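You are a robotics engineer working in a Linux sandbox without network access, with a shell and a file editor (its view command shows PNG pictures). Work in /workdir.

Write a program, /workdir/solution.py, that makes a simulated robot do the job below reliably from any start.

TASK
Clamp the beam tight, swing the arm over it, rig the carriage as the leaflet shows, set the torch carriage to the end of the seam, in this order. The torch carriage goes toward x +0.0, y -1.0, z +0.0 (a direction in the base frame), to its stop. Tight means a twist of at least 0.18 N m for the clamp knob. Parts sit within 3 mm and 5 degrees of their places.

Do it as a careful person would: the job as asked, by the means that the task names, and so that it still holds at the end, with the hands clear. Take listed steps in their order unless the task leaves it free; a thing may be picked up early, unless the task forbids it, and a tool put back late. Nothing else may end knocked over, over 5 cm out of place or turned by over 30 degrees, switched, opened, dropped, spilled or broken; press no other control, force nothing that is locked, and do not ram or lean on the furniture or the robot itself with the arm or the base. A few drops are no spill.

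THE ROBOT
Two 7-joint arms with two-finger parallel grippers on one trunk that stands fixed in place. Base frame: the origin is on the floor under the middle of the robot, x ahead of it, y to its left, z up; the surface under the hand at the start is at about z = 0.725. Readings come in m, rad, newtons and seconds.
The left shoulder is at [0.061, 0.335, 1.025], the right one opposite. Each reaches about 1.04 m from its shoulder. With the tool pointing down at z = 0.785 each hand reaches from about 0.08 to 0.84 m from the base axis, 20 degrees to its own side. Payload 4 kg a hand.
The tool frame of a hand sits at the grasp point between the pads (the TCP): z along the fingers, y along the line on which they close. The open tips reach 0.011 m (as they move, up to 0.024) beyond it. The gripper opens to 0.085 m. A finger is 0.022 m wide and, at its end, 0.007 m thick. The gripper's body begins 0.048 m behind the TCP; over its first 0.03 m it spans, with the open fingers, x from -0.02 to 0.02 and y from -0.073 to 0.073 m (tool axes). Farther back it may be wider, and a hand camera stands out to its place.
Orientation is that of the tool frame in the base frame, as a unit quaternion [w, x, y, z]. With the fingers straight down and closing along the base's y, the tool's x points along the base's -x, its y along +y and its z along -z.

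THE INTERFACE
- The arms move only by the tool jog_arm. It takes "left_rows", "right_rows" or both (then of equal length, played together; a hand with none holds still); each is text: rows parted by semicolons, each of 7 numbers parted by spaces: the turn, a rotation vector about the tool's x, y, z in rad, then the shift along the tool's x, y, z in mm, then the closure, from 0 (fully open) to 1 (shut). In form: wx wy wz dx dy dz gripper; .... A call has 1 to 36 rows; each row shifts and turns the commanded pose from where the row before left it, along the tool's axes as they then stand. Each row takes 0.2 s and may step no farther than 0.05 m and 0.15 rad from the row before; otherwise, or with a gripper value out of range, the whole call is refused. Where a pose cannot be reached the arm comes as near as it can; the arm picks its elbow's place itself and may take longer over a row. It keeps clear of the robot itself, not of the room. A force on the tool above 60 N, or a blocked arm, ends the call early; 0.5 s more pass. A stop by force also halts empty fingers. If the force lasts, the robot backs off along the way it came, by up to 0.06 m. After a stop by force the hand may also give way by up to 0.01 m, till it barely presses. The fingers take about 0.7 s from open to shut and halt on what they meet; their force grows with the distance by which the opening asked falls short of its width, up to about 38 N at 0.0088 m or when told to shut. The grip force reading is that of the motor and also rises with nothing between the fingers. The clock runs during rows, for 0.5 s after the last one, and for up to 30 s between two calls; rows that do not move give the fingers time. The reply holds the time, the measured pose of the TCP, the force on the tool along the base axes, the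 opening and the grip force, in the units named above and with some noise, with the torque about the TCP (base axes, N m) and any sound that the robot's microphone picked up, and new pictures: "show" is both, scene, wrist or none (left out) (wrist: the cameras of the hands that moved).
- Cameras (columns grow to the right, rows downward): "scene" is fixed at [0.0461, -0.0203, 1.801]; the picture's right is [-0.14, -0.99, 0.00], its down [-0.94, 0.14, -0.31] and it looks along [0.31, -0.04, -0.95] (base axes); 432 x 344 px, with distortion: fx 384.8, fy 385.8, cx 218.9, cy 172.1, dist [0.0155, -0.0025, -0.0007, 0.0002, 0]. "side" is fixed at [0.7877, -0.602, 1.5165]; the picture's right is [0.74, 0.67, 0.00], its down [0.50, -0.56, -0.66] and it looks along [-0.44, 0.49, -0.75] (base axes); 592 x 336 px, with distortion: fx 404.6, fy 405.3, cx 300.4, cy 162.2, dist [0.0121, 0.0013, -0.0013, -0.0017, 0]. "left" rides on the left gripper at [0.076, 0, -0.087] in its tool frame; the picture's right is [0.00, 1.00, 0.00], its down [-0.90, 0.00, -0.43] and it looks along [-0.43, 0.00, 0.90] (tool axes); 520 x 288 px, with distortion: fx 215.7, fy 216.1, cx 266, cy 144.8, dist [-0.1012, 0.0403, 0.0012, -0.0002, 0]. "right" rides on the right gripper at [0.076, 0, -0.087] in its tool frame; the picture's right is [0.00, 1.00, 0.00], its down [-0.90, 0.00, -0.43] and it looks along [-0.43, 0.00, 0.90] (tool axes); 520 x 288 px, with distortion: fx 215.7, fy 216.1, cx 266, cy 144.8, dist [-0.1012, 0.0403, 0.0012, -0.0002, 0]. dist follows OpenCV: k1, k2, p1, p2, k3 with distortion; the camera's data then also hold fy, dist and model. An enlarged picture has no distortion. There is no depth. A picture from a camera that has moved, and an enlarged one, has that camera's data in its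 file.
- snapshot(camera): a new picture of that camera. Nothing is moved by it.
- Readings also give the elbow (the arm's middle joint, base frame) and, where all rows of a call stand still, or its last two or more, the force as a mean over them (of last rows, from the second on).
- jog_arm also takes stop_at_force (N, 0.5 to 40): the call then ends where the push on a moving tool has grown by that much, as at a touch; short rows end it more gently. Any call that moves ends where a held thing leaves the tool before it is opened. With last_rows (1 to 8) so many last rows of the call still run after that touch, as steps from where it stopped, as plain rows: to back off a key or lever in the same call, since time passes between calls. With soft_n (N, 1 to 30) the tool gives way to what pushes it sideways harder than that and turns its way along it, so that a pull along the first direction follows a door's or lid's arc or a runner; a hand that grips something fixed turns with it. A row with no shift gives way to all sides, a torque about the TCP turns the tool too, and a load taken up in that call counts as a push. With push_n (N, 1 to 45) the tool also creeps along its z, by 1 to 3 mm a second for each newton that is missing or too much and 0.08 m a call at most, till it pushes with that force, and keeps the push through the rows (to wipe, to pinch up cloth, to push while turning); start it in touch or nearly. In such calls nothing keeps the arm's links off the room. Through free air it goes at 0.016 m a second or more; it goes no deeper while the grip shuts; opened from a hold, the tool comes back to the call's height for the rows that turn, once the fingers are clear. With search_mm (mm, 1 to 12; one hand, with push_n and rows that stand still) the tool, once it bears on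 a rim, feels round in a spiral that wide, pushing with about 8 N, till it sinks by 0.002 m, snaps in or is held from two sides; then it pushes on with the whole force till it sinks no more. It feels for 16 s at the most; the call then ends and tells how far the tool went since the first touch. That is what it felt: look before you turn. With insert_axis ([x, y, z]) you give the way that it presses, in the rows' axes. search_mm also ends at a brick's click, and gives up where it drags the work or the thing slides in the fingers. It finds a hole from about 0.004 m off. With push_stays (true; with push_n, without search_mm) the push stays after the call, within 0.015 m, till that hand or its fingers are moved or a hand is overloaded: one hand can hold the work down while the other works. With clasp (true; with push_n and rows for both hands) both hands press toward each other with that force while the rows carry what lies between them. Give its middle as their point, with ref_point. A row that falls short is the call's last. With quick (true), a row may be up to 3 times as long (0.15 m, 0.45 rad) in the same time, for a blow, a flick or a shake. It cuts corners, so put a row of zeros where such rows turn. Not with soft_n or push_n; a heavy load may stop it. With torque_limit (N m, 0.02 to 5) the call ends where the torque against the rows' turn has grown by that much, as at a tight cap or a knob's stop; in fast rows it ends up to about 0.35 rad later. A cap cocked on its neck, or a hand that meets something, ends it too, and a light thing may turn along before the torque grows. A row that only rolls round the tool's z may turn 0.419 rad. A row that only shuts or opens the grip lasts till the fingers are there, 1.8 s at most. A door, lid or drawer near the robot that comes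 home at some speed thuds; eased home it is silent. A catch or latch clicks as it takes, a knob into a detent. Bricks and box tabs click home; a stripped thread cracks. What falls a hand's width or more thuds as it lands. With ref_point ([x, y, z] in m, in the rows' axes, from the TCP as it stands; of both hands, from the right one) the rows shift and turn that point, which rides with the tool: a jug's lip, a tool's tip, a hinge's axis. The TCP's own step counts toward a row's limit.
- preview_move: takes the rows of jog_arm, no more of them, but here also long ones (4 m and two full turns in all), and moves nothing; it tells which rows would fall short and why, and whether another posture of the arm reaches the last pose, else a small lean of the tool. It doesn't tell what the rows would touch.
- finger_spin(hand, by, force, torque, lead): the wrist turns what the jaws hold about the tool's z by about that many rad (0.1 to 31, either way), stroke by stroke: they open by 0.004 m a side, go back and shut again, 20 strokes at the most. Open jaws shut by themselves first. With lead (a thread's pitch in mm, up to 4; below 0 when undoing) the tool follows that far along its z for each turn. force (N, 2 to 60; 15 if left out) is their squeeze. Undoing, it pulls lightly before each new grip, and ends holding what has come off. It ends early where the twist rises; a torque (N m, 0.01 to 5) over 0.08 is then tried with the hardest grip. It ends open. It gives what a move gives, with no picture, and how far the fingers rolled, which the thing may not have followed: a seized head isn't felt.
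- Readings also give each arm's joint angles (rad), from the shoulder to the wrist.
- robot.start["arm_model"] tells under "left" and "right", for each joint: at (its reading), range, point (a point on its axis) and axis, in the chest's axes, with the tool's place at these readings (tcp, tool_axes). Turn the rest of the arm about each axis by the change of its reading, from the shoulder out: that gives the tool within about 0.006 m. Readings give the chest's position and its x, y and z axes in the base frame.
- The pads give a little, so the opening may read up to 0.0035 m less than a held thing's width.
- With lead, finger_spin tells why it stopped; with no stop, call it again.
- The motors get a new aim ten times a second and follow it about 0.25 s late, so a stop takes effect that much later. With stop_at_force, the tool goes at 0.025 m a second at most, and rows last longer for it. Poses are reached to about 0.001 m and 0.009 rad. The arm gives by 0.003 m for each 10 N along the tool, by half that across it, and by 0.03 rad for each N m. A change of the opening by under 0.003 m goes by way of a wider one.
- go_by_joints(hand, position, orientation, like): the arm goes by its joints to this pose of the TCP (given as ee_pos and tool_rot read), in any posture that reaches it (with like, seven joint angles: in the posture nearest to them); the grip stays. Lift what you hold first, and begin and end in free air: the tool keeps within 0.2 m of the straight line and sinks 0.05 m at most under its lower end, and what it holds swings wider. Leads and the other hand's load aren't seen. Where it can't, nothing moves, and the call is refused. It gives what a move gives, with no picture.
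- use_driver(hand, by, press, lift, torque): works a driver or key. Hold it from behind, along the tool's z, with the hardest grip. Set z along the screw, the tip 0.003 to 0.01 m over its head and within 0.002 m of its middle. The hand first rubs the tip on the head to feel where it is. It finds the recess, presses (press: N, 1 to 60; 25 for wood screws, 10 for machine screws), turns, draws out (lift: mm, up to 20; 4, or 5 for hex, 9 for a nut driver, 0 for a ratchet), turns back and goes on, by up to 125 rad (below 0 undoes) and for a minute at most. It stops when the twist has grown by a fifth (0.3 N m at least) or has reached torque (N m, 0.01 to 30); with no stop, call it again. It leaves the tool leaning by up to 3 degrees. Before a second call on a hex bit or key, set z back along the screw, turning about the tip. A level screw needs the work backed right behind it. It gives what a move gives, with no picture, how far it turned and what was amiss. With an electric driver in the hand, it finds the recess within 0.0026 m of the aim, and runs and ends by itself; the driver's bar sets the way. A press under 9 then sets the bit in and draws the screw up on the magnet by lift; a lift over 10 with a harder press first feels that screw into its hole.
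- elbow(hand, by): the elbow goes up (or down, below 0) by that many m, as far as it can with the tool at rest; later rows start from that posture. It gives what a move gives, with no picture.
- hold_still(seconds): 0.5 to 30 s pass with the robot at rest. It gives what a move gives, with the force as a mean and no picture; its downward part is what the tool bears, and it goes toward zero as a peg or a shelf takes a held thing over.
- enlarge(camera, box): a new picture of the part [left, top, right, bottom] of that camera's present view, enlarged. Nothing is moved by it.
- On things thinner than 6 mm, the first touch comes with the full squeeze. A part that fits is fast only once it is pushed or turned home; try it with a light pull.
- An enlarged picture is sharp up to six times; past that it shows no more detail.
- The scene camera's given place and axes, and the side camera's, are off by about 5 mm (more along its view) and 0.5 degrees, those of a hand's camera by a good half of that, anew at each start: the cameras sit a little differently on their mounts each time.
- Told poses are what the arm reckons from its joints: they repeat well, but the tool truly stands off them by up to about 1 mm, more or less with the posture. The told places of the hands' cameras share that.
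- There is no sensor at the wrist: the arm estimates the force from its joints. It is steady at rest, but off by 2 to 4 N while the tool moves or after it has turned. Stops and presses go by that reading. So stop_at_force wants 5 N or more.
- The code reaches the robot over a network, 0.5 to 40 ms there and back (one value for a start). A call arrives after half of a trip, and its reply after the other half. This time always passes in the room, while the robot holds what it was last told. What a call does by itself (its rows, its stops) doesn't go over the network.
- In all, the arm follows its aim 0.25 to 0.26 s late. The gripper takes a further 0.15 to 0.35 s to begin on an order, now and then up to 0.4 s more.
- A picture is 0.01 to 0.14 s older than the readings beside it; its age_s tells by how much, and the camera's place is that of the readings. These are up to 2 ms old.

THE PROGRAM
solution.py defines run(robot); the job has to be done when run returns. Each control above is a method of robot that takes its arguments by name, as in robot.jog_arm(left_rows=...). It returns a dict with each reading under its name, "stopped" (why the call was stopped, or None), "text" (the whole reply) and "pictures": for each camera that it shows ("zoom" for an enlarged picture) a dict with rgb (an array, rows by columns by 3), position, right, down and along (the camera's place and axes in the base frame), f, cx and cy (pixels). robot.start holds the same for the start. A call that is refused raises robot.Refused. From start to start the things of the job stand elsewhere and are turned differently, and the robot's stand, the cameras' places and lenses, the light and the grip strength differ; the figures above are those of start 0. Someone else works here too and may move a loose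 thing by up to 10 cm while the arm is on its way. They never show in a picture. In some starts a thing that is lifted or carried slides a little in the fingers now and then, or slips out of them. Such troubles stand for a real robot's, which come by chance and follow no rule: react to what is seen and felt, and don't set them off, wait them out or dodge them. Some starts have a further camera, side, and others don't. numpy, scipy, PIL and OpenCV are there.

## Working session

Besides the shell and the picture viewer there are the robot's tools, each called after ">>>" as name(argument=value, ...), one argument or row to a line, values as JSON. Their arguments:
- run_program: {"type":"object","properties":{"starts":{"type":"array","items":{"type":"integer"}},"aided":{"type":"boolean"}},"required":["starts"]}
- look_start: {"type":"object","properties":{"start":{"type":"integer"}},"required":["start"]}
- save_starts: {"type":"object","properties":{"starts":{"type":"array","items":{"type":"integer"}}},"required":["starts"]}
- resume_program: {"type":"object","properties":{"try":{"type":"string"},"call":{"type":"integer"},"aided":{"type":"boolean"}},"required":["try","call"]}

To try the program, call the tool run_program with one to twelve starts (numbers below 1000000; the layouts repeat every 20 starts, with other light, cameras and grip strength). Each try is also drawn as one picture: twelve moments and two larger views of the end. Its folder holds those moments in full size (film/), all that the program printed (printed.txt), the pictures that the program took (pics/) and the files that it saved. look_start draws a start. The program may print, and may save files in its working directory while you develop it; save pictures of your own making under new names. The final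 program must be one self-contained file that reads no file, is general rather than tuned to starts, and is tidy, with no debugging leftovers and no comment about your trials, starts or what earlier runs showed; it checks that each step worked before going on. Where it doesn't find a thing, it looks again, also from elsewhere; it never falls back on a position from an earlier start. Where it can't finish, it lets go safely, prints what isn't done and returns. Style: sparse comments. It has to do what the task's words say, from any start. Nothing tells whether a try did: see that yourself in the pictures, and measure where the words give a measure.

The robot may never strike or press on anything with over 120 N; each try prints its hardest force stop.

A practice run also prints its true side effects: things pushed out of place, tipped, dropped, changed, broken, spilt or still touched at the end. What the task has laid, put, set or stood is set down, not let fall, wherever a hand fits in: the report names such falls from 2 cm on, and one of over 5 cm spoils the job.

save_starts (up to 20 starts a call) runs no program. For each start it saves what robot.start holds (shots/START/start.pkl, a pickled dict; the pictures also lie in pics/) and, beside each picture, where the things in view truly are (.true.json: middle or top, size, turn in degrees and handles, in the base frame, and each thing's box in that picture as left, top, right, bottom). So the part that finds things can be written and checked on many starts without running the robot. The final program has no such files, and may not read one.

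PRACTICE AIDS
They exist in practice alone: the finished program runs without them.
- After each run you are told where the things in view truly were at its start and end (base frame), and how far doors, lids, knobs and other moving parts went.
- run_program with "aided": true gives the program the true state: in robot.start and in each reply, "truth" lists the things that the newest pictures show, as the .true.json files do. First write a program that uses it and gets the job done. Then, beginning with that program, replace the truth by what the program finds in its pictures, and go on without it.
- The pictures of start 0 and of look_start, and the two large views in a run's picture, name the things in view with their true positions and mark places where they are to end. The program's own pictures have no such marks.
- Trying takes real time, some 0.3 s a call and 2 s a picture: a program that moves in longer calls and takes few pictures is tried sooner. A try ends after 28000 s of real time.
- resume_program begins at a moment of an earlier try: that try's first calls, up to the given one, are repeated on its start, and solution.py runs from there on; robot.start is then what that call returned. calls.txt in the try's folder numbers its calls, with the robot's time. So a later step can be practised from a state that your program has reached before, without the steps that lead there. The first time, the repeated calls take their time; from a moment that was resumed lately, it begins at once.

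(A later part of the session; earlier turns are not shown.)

View /workdir/pics/m.png

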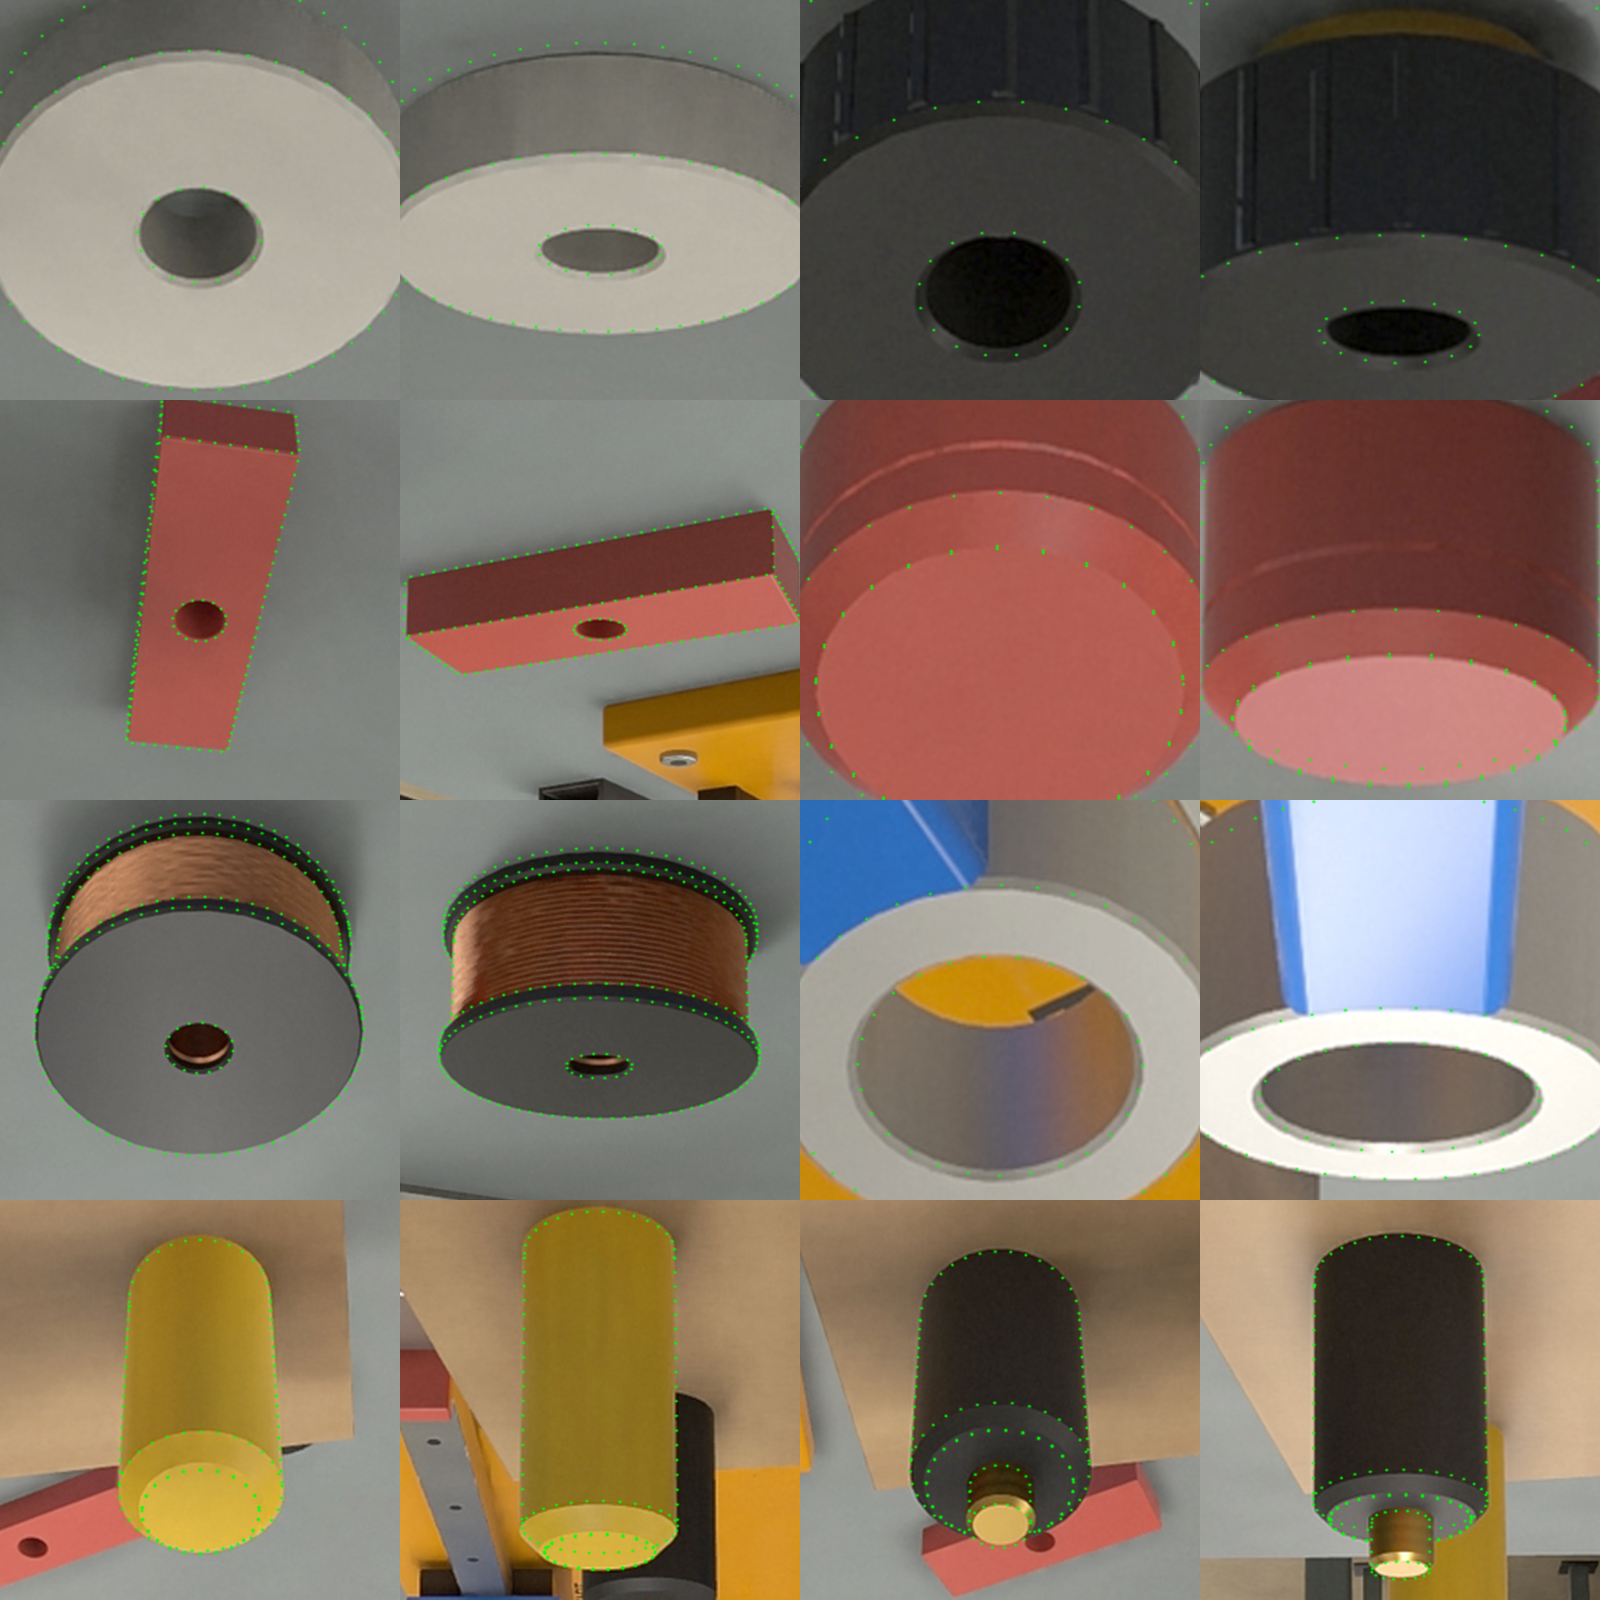

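```bash
cd /workdir && ls && wc -l src/* && cat mk.sh && cat src/a_model.py src/b_vision.py
```

```text
__pycache__
aided.py
base.py
cal.pkl
collect.py
data.py
dev.py
geo.py
he.pkl
head.py
lg.sh
mk.sh
mont.py
pics
runs
shots
solution.py
src
start0
sv.py
t10.py
t11.py
t12.py
t13.py
t2.py
t3.py
t4.py
t5.py
t6.py
t7.py
t8.py
t9.py
tri.py
truths.py
v1.py
v2.py
v3.py
v4.py
v5.py
  262 src/a_model.py
  266 src/b_vision.py
  248 src/c_arm.py
  119 src/d_plan.py
  206 src/e_scene.py
  282 src/f_job.py
   93 src/z_debug.py
 1476 total
#!/bin/bash
cd /workdir
if [ "$1" = final ]; then cat src/[a-y]_*.py > solution.py; else cat src/*.py > solution.py; fi
python3 -m py_compile solution.py && wc -l solution.py
"""Clamp the beam, swing the arm over it, rig the torch carriage and run it to the end of the seam.

Lengths are in mm. Poses are 4 x 4 matrices in the rig's frame, which lies on the table under the
middle of the rig's plate. Things are found by fitting simple solids to the hand cameras' pictures.
"""
from collections import namedtuple
from functools import lru_cache
from itertools import product

import cv2
import numpy as np
from scipy import ndimage
from scipy.optimize import least_squares
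from scipy.spatial.transform import Rotation

X, Y, Z = np.eye(3)
norm = np.linalg.norm


# ---------------------------------------------------------------- geometry

def turn(vector):
    return Rotation.from_rotvec(vector).as_matrix()


def turn_of(matrix):
    return Rotation.from_matrix(matrix).as_rotvec()


def frame(position=(0, 0, 0), axes=np.eye(3)):
    pose = np.eye(4)
    pose[:3, :3], pose[:3, 3] = axes, position
    return pose


def inverse(pose):
    return frame(-pose[:3, 3] @ pose[:3, :3], pose[:3, :3].T)


def shifted(pose, shift):
    return frame(pose[:3, 3] + shift, pose[:3, :3])


def raised(pose, height):
    return shifted(pose, height * Z)


def turned(vector):
    return frame(axes=turn(vector))


def carry(pose, points):
    return np.asarray(points, float) @ pose[:3, :3].T + pose[:3, 3]


def local(pose, points):
    return (np.asarray(points, float) - pose[:3, 3]) @ pose[:3, :3]


def unit(vectors):
    return vectors / (norm(vectors, axis=-1, keepdims=True) + 1e-12)


def angle(a, b):
    return np.arctan2(norm(np.cross(a, b)), np.dot(a, b))


def swing(a, b):
    """The shortest turn, as a vector, that takes direction a to direction b."""
    return unit(np.cross(a, b)) * angle(a, b)


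def spread(low, high, spacing):
    return np.linspace(low, high, int(np.ceil((high - low) / spacing)) + 1)


def grid(*axes):
    return np.stack(np.meshgrid(*axes, indexing='ij'), -1)


# ---------------------------------------------------------------- models

TABLE, RED, ORANGE, YELLOW, BLACK, STEEL, PALE, WOOD, BLUE, OTHER = (1 << k for k in range(10))
ANY = 2 * OTHER - 1

# Ranges of brightness, red against green and green against blue, with the table as neutral.
COLOURS = [
    (TABLE, (0.55, 1.33), (-0.03, 0.016), (-0.04, 0.02)),
    (RED, (0.1, 1.1), (0.22, 0.8), (-0.1, 0.2)),
    (ORANGE, (0.5, 1.6), (0.17, 0.33), (0.22, 1)),
    (YELLOW, (0.4, 1.7), (0.08, 0.165), (0.28, 1)),
    (YELLOW, (1.1, 1.7), (0.05, 0.1), (0.15, 0.5)),
    (BLACK, (0, 0.38), (-0.1, 0.25), (-0.15, 0.35)),
    (BLACK, (0.38, 0.5), (-0.01, 0.045), (-0.04, 0.04)),
    (BLACK, (0.5, 0.8), (0.014, 0.042), (-0.02, 0.02)),
    (STEEL, (0.35, 1.25), (0.048, 0.1), (0, 0.06)),
    (PALE, (0.8, 3), (0.022, 0.062), (0.008, 0.05)),
    (PALE, (1.35, 3), (-0.03, 0.08), (-0.05, 0.06)),
    (WOOD, (0.4, 1.2), (0.095, 0.19), (0.1, 0.26)),
    (BLUE, (0.3, 1.6), (-1, -0.08), (-1, -0.1)),
]

Solid = namedtuple('Solid', 'middle half round colour hollow')


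def box(x0, x1, y0, y1, z0, z1, colour=ANY):
    low, high = np.array([x0, y0, z0], float), np.array([x1, y1, z1], float)
    return Solid((low + high) / 2, abs(high - low) / 2, False, colour, False)


def rod(width, z0, z1, colour=ANY, at=(0, 0)):
    x, y, r = *at, width / 2
    return box(x - r, x + r, y - r, y + r, z0, z1, colour)._replace(round=True)


def bore(*args, **kwargs):
    return rod(*args, **kwargs)._replace(hollow=True)


def circle(radius, spacing):
    steps = spread(0, 2 * np.pi, min(spacing / radius, 0.4))[:-1]
    return np.c_[np.cos(steps), np.sin(steps), 0 * steps]


class Shape:
    """Boxes and upright rods in a frame of their own. Bores only add the edges of their rims."""

    def __init__(self, *solids, spacing=2.5):
        self.solids, self.spacing = solids, spacing
        full = [s for s in solids if not s.hollow]
        self.middle = np.array([s.middle for s in full])
        self.half = np.array([s.half for s in full])
        self.round = np.array([s.round for s in full])
        self.colour, self.is_round = solids[0].colour, solids[0].round
        self.low, self.high = (self.middle - self.half).min(0), (self.middle + self.half).max(0)

    @lru_cache(None)
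    def skin(self, spacing):
        """Points on the surface, and the colour of each."""
        points, colours = [], []
        for s in self.solids:
            if s.hollow:
                continue
            p = grid(*(spread(-h, h, spacing) for h in s.half)).reshape(-1, 3)
            p = p[(abs(p) > s.half - 1e-6).any(1)]
            if s.round:
                p[:, :2] = unit(p[:, :2]) * abs(p[:, :2]).max(1, keepdims=True)
            points.append(p + s.middle)
            colours += [s.colour] * len(p)
        return np.vstack(points), np.array(colours)

    def distance(self, points):
        q = abs(points[:, None] - self.middle)
        q[:, self.round, 0] = np.hypot(q[:, self.round, 0], q[:, self.round, 1])
        q -= self.half
        q[:, self.round, 1] = -1e3
        return (norm(np.maximum(q, 0), axis=2) + np.minimum(q.max(2), 0)).min(1)

    def hides(self, points, eye, grow, beyond):
        """Which points have the shape, made larger by grow, between them and the eye."""
        start, way = points[:, None] - self.middle, unit(eye - points)[:, None] + 1e-9
        half = np.maximum(self.half + grow, 0)
        ends = np.stack([(-half - start) / way, (half - start) / way])
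        enter, leave = ends.min(0), ends.max(0)
        a, b = (way[..., :2] ** 2).sum(2), (way * start)[:, self.round, :2].sum(2)
        c = (start[:, self.round, :2] ** 2).sum(2) - half[self.round, 0] ** 2
        root = np.sqrt(np.maximum(b * b - a * c, 0))
        enter[:, self.round, :2] = ((-b - root) / a)[..., None]
        leave[:, self.round, :2] = ((-b + root) / a)[..., None]
        enter, leave = enter.max(2), leave.min(2)
        return ((leave > np.maximum(enter, beyond)) & (leave < norm(eye - points, axis=1)[:, None])).any(1)

    def outline(self, eye):
        """Edge points that face the eye, with their tangents, inward directions and colours."""
        rows = []

        def add(s, points, tangent, inward):
            parts = np.broadcast_arrays(points + s.middle, tangent, inward)
            rows.append(np.c_[(*parts, np.full(len(points), s.colour))])

        def along(s, k):
            steps = spread(-s.half[k], s.half[k], min(self.spacing, max(2.5, s.half[k] / 4)))
            return np.outer((steps[1:] + steps[:-1]) / 2, np.eye(3)[k])

        for s in self.solids:
            if s.round:
                rim = circle(s.half[0], self.spacing)
                side = unit(np.cross(Z, eye - s.middle))
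                sine = min(1, s.half[0] / (norm((eye - s.middle)[:2]) + 1e-9))
                for sign in (-1, 1):
                    inward = rim if s.hollow else -rim - sign * Z
                    add(s, rim * s.half[0] + sign * s.half[2] * Z, np.cross(Z, rim), inward)
                    if sine < 1 and not s.hollow:
                        out = sign * side * np.sqrt(1 - sine ** 2) + np.cross(side, Z) * sine
                        add(s, out * s.half[0] + along(s, 2), Z, -out)
            else:
                for k, a, b in product(range(3), (-1, 1), (-1, 1)):
                    out = np.roll([0, a, b], k)
                    add(s, out * s.half + along(s, k), np.eye(3)[k], -out)
        rows = np.vstack(rows)
        rows = rows[~self.hides(rows[:, :3], eye, -0.15, 0)]
        return rows[:, :3], rows[:, 3:6], rows[:, 6:9], rows[:, 9].astype(int)


class Body:
    def __init__(self, shape, pose=None):
        self.shape, self.pose = shape, pose

    @property
    def position(self):
        return self.pose[:3, 3]


def gaps(points, bodies, limit):
    """The distance from each point to the nearest body, up to limit."""
    nearest = np.full(len(points), float(limit))
    for body in bodies:
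        p = local(body.pose, points)
        near = ((p > body.shape.low - limit) & (p < body.shape.high + limit)).all(1)
        if near.any():
            nearest[near] = np.minimum(nearest[near], body.shape.distance(p[near]))
    return nearest


def both_ends(*solids):
    return [s._replace(middle=s.middle * [1, sign, 1]) for s in solids for sign in (-1, 1)]


BEAM_X, RAIL_X, STUD_X, STUD_Y = -49, 61, -80, 160
SPINDLE_Y, PIVOT_Y, SOCKET_Y, ARM_LENGTH, TRAVEL = 170, 110, 67, 110, 220
SCREWS = [(x, y, 14.1) for x in (-99, 26) for y in (-210, 210)]
TACKS = [(x, 0, 12.5) for x in (-129.6, -43.2, 43.2, 129.6)]

SCREW = Shape(rod(9, -0.2, 0), bore(4.3, -0.2, 0), spacing=1)
PLATE = Shape(box(-114, 106, -225, 225, 0, 12, ORANGE), spacing=10)
SADDLE = [box(-61.5, -36.5, 140, 182, 12, 22), box(-61.5, -36.5, 182, 187, 12, 38),
          box(-68, -62.5, 144, 176, 12, 38), box(-35.5, -30, 144, 176, 12, 38)]
HEEL = [box(-110, -98, 144.5, 175.5, 12, 47), box(-110, -98, 144.5, 148.5, 47, 54),
        box(-110, -98, 171.5, 175.5, 47, 54)]
RAIL = [box(51, 71, -215, 215, 12, 28), box(49, 73, 205, 213, 12, 52), box(49, 73, -183, -175, 12, 52)]
RIG = Shape(*PLATE.solids, *RAIL, *both_ends(*SADDLE, *HEEL, rod(8, 12, 71, at=(STUD_X, STUD_Y))))
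CARRIAGE = Shape(box(27, 95, 45, 205, 22, 52, BLUE), rod(10, 52, 97, at=(RAIL_X, SPINDLE_Y)),
                 rod(22, 52, 125, at=(RAIL_X, PIVOT_Y)), rod(32, 125, 147, BLUE, at=(RAIL_X, PIVOT_Y)),
                 rod(10, 147, 151, at=(RAIL_X, PIVOT_Y)), bore(11, 37, 52, at=(RAIL_X, SOCKET_Y)))
SWING_ARM = Shape(box(-8, 8, -94, -15, 128, 144, BLUE), rod(33, 129, 145, PALE, at=(0, -ARM_LENGTH)),
                  bore(21, 129, 145, PALE, at=(0, -ARM_LENGTH)))
BLOCK = Shape(box(-60, 60, -35, 35, -93, 0, WOOD), spacing=5)
LEAFLET = Shape(box(0, 325, -210, 210, -4, 0, PALE), spacing=12)
LEAFLET_SLOPE = np.radians(55)
TABLE_TOP = Shape(box(-3000, 3000, -3000, 3000, -500, 0))

# A part's frame lies in the middle of what the fingers hold. They close along its y; z is up.
BEAM = Shape(box(-180, 180, -12.5, 12.5, -12.5, 12.5, STEEL),
             *(bore(6.5, 12.4, z, STEEL, at=(x, y)) for x, y, z in TACKS), spacing=8)
STRAP = Shape(box(-36, 36, -11, 11, -6, 6, RED), bore(10, -6, 6, RED))
KNOB = Shape(rod(28, -8.5, 8.5, BLACK), bore(9.6, -8.5, 8.5, BLACK))
DISC = Shape(rod(40, -5, 5, PALE), bore(11.4, -5, 5, PALE))
SPOOL = Shape(rod(58, 10.5, 13, BLACK), rod(54, -10.5, 10.5), rod(58, -13, -10.5, BLACK), bore(12, -13, 13, BLACK))
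CAP = Shape(rod(24, -8, 6, RED), rod(20, 7.8, 8, RED), bore(10.6, -8, 2, RED))
HANDLE = Shape(rod(24, -25, 21, YELLOW), rod(17, 24.8, 25, YELLOW), rod(10, -40, -25))
TORCH = Shape(rod(27, -20, 17, BLACK), rod(22, 19.8, 20, BLACK), rod(9, 20, 28), rod(20, -80, -20),
              rod(18, -108, -80))


# ---------------------------------------------------------------- vision

def camera_pose(picture):
    axes = np.c_[picture['right'], picture['down'], picture['along']]
    return frame(1000 * np.array(picture['position']), turn(turn_of(axes)))


class View:
    """An undistorted picture and its pose. Riders are bodies whose poses are in the camera's frame."""

    def __init__(self, picture, riders):
        self.rgb = cv2.GaussianBlur(picture['rgb'].astype(np.float32), (0, 0), 0.9)
        self.f, self.centre = picture['f'], np.array([picture['cx'], picture['cy']])
        self.told = self.pose = camera_pose(picture)
        self.riders = riders

    def balance(self, table_colour):
        self.image = self.rgb / np.float32(table_colour) + 1e-3
        r, g, b = self.image.transpose(2, 0, 1)
        traits = cv2.merge([g, (r - g) / (r + g), (g - b) / (g + b)])
        self.classes = np.full(g.shape, OTHER, np.uint16)
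        for colour, *ranges in COLOURS:
            self.classes[cv2.inRange(traits, *np.array(ranges, float).T) > 0] |= colour

    @property
    def eye(self):
        return self.pose[:3, 3]

    def project(self, points):
        p = local(self.pose, points)
        return p[..., :2] / np.maximum(p[..., 2:], 1) * self.f + self.centre

    def frames(self, pixels):
        return ((pixels > 2) & (pixels < np.array(self.rgb.shape[1::-1]) - 3)).all(-1)

    def sees(self, points, bodies):
        seen = self.frames(self.project(points))
        for body in (*(Body(r.shape, self.pose @ r.pose) for r in self.riders), *bodies):
            if seen.any():
                seen[seen] = ~body.shape.hides(local(body.pose, points[seen]), local(body.pose, self.eye), 1, 4)
        return seen

    def at(self, layer, pixels):
        index = np.clip(np.rint(pixels).astype(int), 0, np.array(layer.shape[1::-1]) - 1)
        return layer[index[..., 1], index[..., 0]]

    def shows(self, colour, points):
        return self.at(self.classes, self.project(points)) & colour > 0


def edge_matches(view, shape, pose, bodies, reach):
    """For each visible edge point: how it moves with the pose, and the picture's edges near it."""
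    points, tangents, inward, colours = shape.outline(local(pose, view.eye))
    points = carry(pose, points)
    seen = view.sees(points, bodies)
    if not seen.any():
        return None
    points, colours = points[seen], colours[seen]
    tangents, inward = tangents[seen] @ pose[:3, :3].T, inward[seen] @ pose[:3, :3].T
    across = unit(np.cross(tangents, points - view.eye))
    across *= np.where((across * inward).sum(1, keepdims=True) < 0, -1, 1)
    pixels = view.project(points)
    per_mm = view.project(points + across) - pixels
    pixel = 1 / norm(per_mm, axis=1, keepdims=True)
    step = np.maximum(reach / 12, 0.5 * pixel)
    offsets = np.arange(-15, 16) * step
    line = (pixels[:, None] + offsets[..., None] * per_mm[:, None]).astype(np.float32)
    profile = cv2.remap(view.image, line, None, cv2.INTER_LINEAR, borderMode=cv2.BORDER_REPLICATE)
    change = profile[:, 4:] + profile[:, 3:-1] - profile[:, 1:-3] - profile[:, :-4]
    slope = norm(change, axis=2)
    before, peak, after = slope[:, :-2], slope[:, 1:-1], slope[:, 2:]
    crest = (peak > before) & (peak >= after)
    offsets = offsets[:, 3:-3] + step * crest * (after - before) / (2 * abs(2 * peak - before - after) + 1e-9)
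    faint = 0.06 + 0.14 * profile[:, 3:-3].mean(2)
    within = pixels[:, None] + (offsets + np.maximum(1.2, 2.5 * pixel))[..., None] * per_mm[:, None]
    coloured = view.at(view.classes, within) & colours[:, None] > 0
    weights = crest * peak ** 2 / (peak ** 2 + faint ** 2) * np.where(coloured, 1, 0.4)
    return np.c_[across, np.cross(points - pose[:3, 3], across)], offsets, weights, pixel


def fit(shape, pose, views, freedom, bodies=(), reaches=(8, 3)):
    """Move a pose onto the pictures' edges. Freedom holds the expected shifts and turns as columns.

    Returns the pose and the share of the outline that the pictures bear out.
    """
    freedom = np.diag(freedom) if np.ndim(freedom) == 1 else freedom
    moved, support = np.zeros(freedom.shape[1]), 0
    for reach in reaches:
        matches = [m for m in (edge_matches(v, shape, pose, bodies, reach) for v in views) if m]
        if sum(len(m[0]) for m in matches) < 10:
            return pose, 0
        motion, offsets, weights, pixel = map(np.vstack, zip(*matches))
        motion, change = motion @ freedom, np.zeros_like(moved)
        sharp = np.maximum(0.3, 0.6 * pixel)
        for blur in np.geomspace(reach / 2, reach / 8, 8):
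            blur = np.maximum(blur, sharp)
            pull = weights * np.exp(-0.5 * ((offsets - (motion @ change)[:, None]) / blur) ** 2)
            pull /= (pull.sum(1, keepdims=True) + 0.2) * (3 * blur) ** 2
            normal = (motion.T * pull.sum(1)) @ motion + np.eye(len(moved))
            change = np.linalg.solve(normal, motion.T @ (pull * offsets).sum(1) - moved)
        miss = (offsets - (motion @ change)[:, None]) / (2 * sharp)
        support = (weights * np.exp(-0.5 * miss ** 2)).max(1).mean()
        moved += change
        change = freedom @ change
        pose = frame(pose[:3, 3] + change[:3], turn(change[3:]) @ pose[:3, :3])
    return pose, support


SLIDING = (10, 10, 0, 0, 0, 0)
FLAT = (10, 10, 0, 0, 0, 0.2)
FREE = (10, 10, 10, 0.4, 0.4, 0.4)


def colour_share(shape, pose, views, bodies):
    points, colours = shape.skin(4)
    points = carry(pose, 0.85 * points[colours == shape.colour])
    hits = np.concatenate([v.shows(shape.colour, points)[v.sees(points, bodies)] for v in views])
    return hits.mean() if len(hits) else 0


def best_fit(shape, guesses, views, freedom, bodies, reaches=(8, 3)):
    """The best pose that the guesses lead to, and how well edges and colour match there."""
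    best = None, 0
    for guess in guesses:
        pose, support = fit(shape, guess, views, freedom, bodies, reaches)
        if support > best[1] and (gaps(carry(pose, 0.7 * shape.skin(4)[0]), bodies, 1) < -1).mean() < 0.3:
            best = max(best, (pose, support * colour_share(shape, pose, views, bodies) ** 0.5), key=lambda b: b[1])
    return best


def patches(colour, views, cells, bodies, least=1):
    """Connected sets of grid cells that show a colour in the views that see them, largest first."""
    points = cells.reshape(-1, 3)
    hits = np.array([v.shows(colour, points) & v.frames(v.project(points)) for v in views])
    index = np.flatnonzero(hits.sum(0) >= least)
    index = index[gaps(points[index], bodies, 2) > 1]
    seen = np.array([v.sees(points[index], bodies) for v in views])
    votes = (hits[:, index] & seen).sum(0)
    mask = np.zeros(len(points), bool)
    mask[index] = (votes >= least) & (votes >= (0.5 if least == 1 else 0.75) * seen.sum(0))
    labels = ndimage.label(mask.reshape(cells.shape[:-1]))[0].ravel()[mask]
    sizes = np.bincount(labels)
    return [points[mask][labels == k] for k in np.argsort(-sizes)[:40] if sizes[k] >= 8]


def main_axes(points):
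    """The directions in which points spread, as rows, from the least to the most."""
    return np.linalg.eigh(np.cov(points.T))[1].T


def find_standing(shape, views, bodies, middle=(0, 0), span=(450, 750)):
    """Look for a shape that stands upright on the table."""
    size, height = 2 * shape.half[0], -shape.low[2]
    area = size[0] * size[1] * (np.pi / 4 if shape.is_round else 1)
    cells = grid(*(spread(m - s, m + s, 3) for m, s in zip(middle, span)), [height + shape.high[2]])
    guesses = []
    for patch in patches(shape.colour, views, cells, bodies):
        if 0.35 < 9 * len(patch) / area < 2.5:
            x = main_axes(patch)[2]
            pose = frame((*patch.mean(0)[:2], height), turn(np.arctan2(x[1], x[0]) * Z))
            extent = local(pose, patch)[:, 0]
            ends = sorted((extent.min() + size[0] / 2, extent.max() - size[0] / 2))
            guesses += [pose @ frame(t * X) for t in (ends if ends[1] - ends[0] > 10 else []) + [np.mean(ends)]]
    return best_fit(shape, guesses, views, FLAT, bodies, (12, 5, 3))


def find_fallen(shape, views, bodies, middle):
    """Look for a shape in any attitude, in views from several sides."""
    size = shape.high - shape.low
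    span = 150 + size.max() / 4
    cells = grid(*(spread(m - span, m + span, 4) for m in middle[:2]), spread(3, 175, 4))
    guesses = []
    for patch in patches(shape.colour, views, cells, bodies, 2)[:6]:
        thin, _, long = main_axes(patch)
        if shape.is_round:
            attitudes = [turn(swing(Z, z + 1e-6)) for z in (Z, -Z, thin, -thin, long, -long, *circle(1, 1)[::2])]
        else:
            y = unit(np.cross(Z, long + 1e-6))
            attitudes = [np.c_[x, y, np.cross(x, y)] @ turn(k * np.pi / 6 * X)
                         for x in (long, np.cross(y, Z)) for k in range(-2, 4)]
        guesses += [frame(patch.mean(0), axes) for axes in attitudes]
    return best_fit(shape, guesses, views, FREE, bodies, (14, 8, 5, 3))


def seam_shows(pose, views):
    """How much brighter than the face around them the places of the beam's tack welds are."""
    contrasts = []
    for view, tack in product(views, TACKS):
        points = carry(pose, np.outer([0, -9, 9], X) + tack)
        if unit(view.eye - points[0]) @ pose[:3, 2] > 0.25 and view.sees(points, []).all():
            spot, *beside = view.at(view.rgb, view.project(points))[:, 1]
            contrasts.append(spot / (max(beside) + 1) - 1)
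    return np.mean(contrasts) if contrasts else None


def find_plate(views):
    for view in views:
        view.balance(np.full(3, np.median(view.rgb[..., 1])))
        r, g, b = view.rgb.transpose(2, 0, 1)
        view.classes[(r > 1.2 * g) & (g > 1.6 * b) & (g > 50)] |= ORANGE
    for patch in patches(ORANGE, views, grid(spread(100, 1000, 6), spread(-700, 700, 6), [12]), []):
        middle, size, degrees = cv2.minAreaRect(np.float32(patch[:, :2]))
        if 140 < min(size) < 260 and 380 < max(size) < 500:
            yaw = np.radians((degrees + (90 if size[0] < size[1] else 0)) % 180 - 90)
            pose = frame((*middle, 0), turn(yaw * Z))
            return best_fit(PLATE, [pose, pose @ frame(30 * X)], views, FLAT, [], (30, 12, 4))[0]
    return None


def find_leaflet(views, bodies):
    slope = turned(-LEAFLET_SLOPE * Y)

    def border(inset):
        foot = [(inset, y, 0) for y in spread(-200, 200, 20)]
        return carry(slope, foot + [(x, side * (210 - inset), 0) for x in spread(10, 130, 15) for side in (-1, 1)])

    def pale(points):
        return sum(v.shows(PALE, points) & v.frames(v.project(points)) for v in views).sum(-1)

    feet = grid(spread(110, 400, 10), spread(-300, 300, 12), [0]).reshape(-1, 1, 3)
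    guesses = []
    for yaw in spread(-0.25, 0.25, 0.05):
        axes = turn(yaw * Z)
        votes = pale(feet + border(10) @ axes.T) - pale(feet + border(-12) @ axes.T)
        guesses.append((votes.max(), frame(feet[votes.argmax(), 0], axes) @ slope))
    return best_fit(LEAFLET, [max(guesses, key=lambda g: g[0])[1]], views, FLAT, bodies, (20, 8))


def table_colour(views):
    beside = np.r_[spread(-450, -250, 10), spread(250, 450, 10)]
    points = grid(spread(-120, 120, 10), beside, [0]).reshape(-1, 3)
    return np.median(np.vstack([v.at(v.rgb, v.project(points[v.sees(points, [])])) for v in views]), 0)


def calibrate(views, base, bodies):
    """From the screws in the plate: the camera's true seat, and the pose of the robot's base."""
    def unpack(v):
        return frame(v[:3], turn(v[3:6] / 1000)), frame(v[6:9], turn(v[9] / 1000 * Z)) @ base

    def residuals(v):
        mount, pose = unpack(v)
        strays = v[10:].reshape(-1, 3)
        out = [v[:10] / [3, 3, 5, 4, 4, 4, 20, 20, 2, 50], v[10:] / 0.4]
        for k, screw, ray in sightings:
            p = local(shifted(pose @ views[k].told @ mount, strays[k]), screw)
            out.append((p[:2] / p[2] - ray) * views[k].f / 0.25)
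        return np.concatenate(out)

    values = np.zeros(10 + 3 * len(views))
    for starts in (grid((-6, 0, 6), (-6, 0, 6), [0]).reshape(-1, 3), np.zeros((1, 3))):
        mount, pose = unpack(values)
        sightings = []
        for (k, view), screw in product(enumerate(views), SCREWS):
            view.pose = pose @ view.told @ mount
            if view.sees(screw + 6 * circle(6, 6), bodies).all():
                tries = [fit(SCREW, frame(screw + s), [view], SLIDING, reaches=(5, 2)) for s in starts]
                found, support = max(tries, key=lambda t: t[1])
                if support > 0.6:
                    p = local(view.pose, found[:3, 3])
                    sightings.append((k, screw, p[:2] / p[2]))
        if len({k for k, _, _ in sightings}) < 4 or len({screw for _, screw, _ in sightings}) < 3:
            return None
        values = least_squares(residuals, values, loss='soft_l1').x
    return unpack(values)
```

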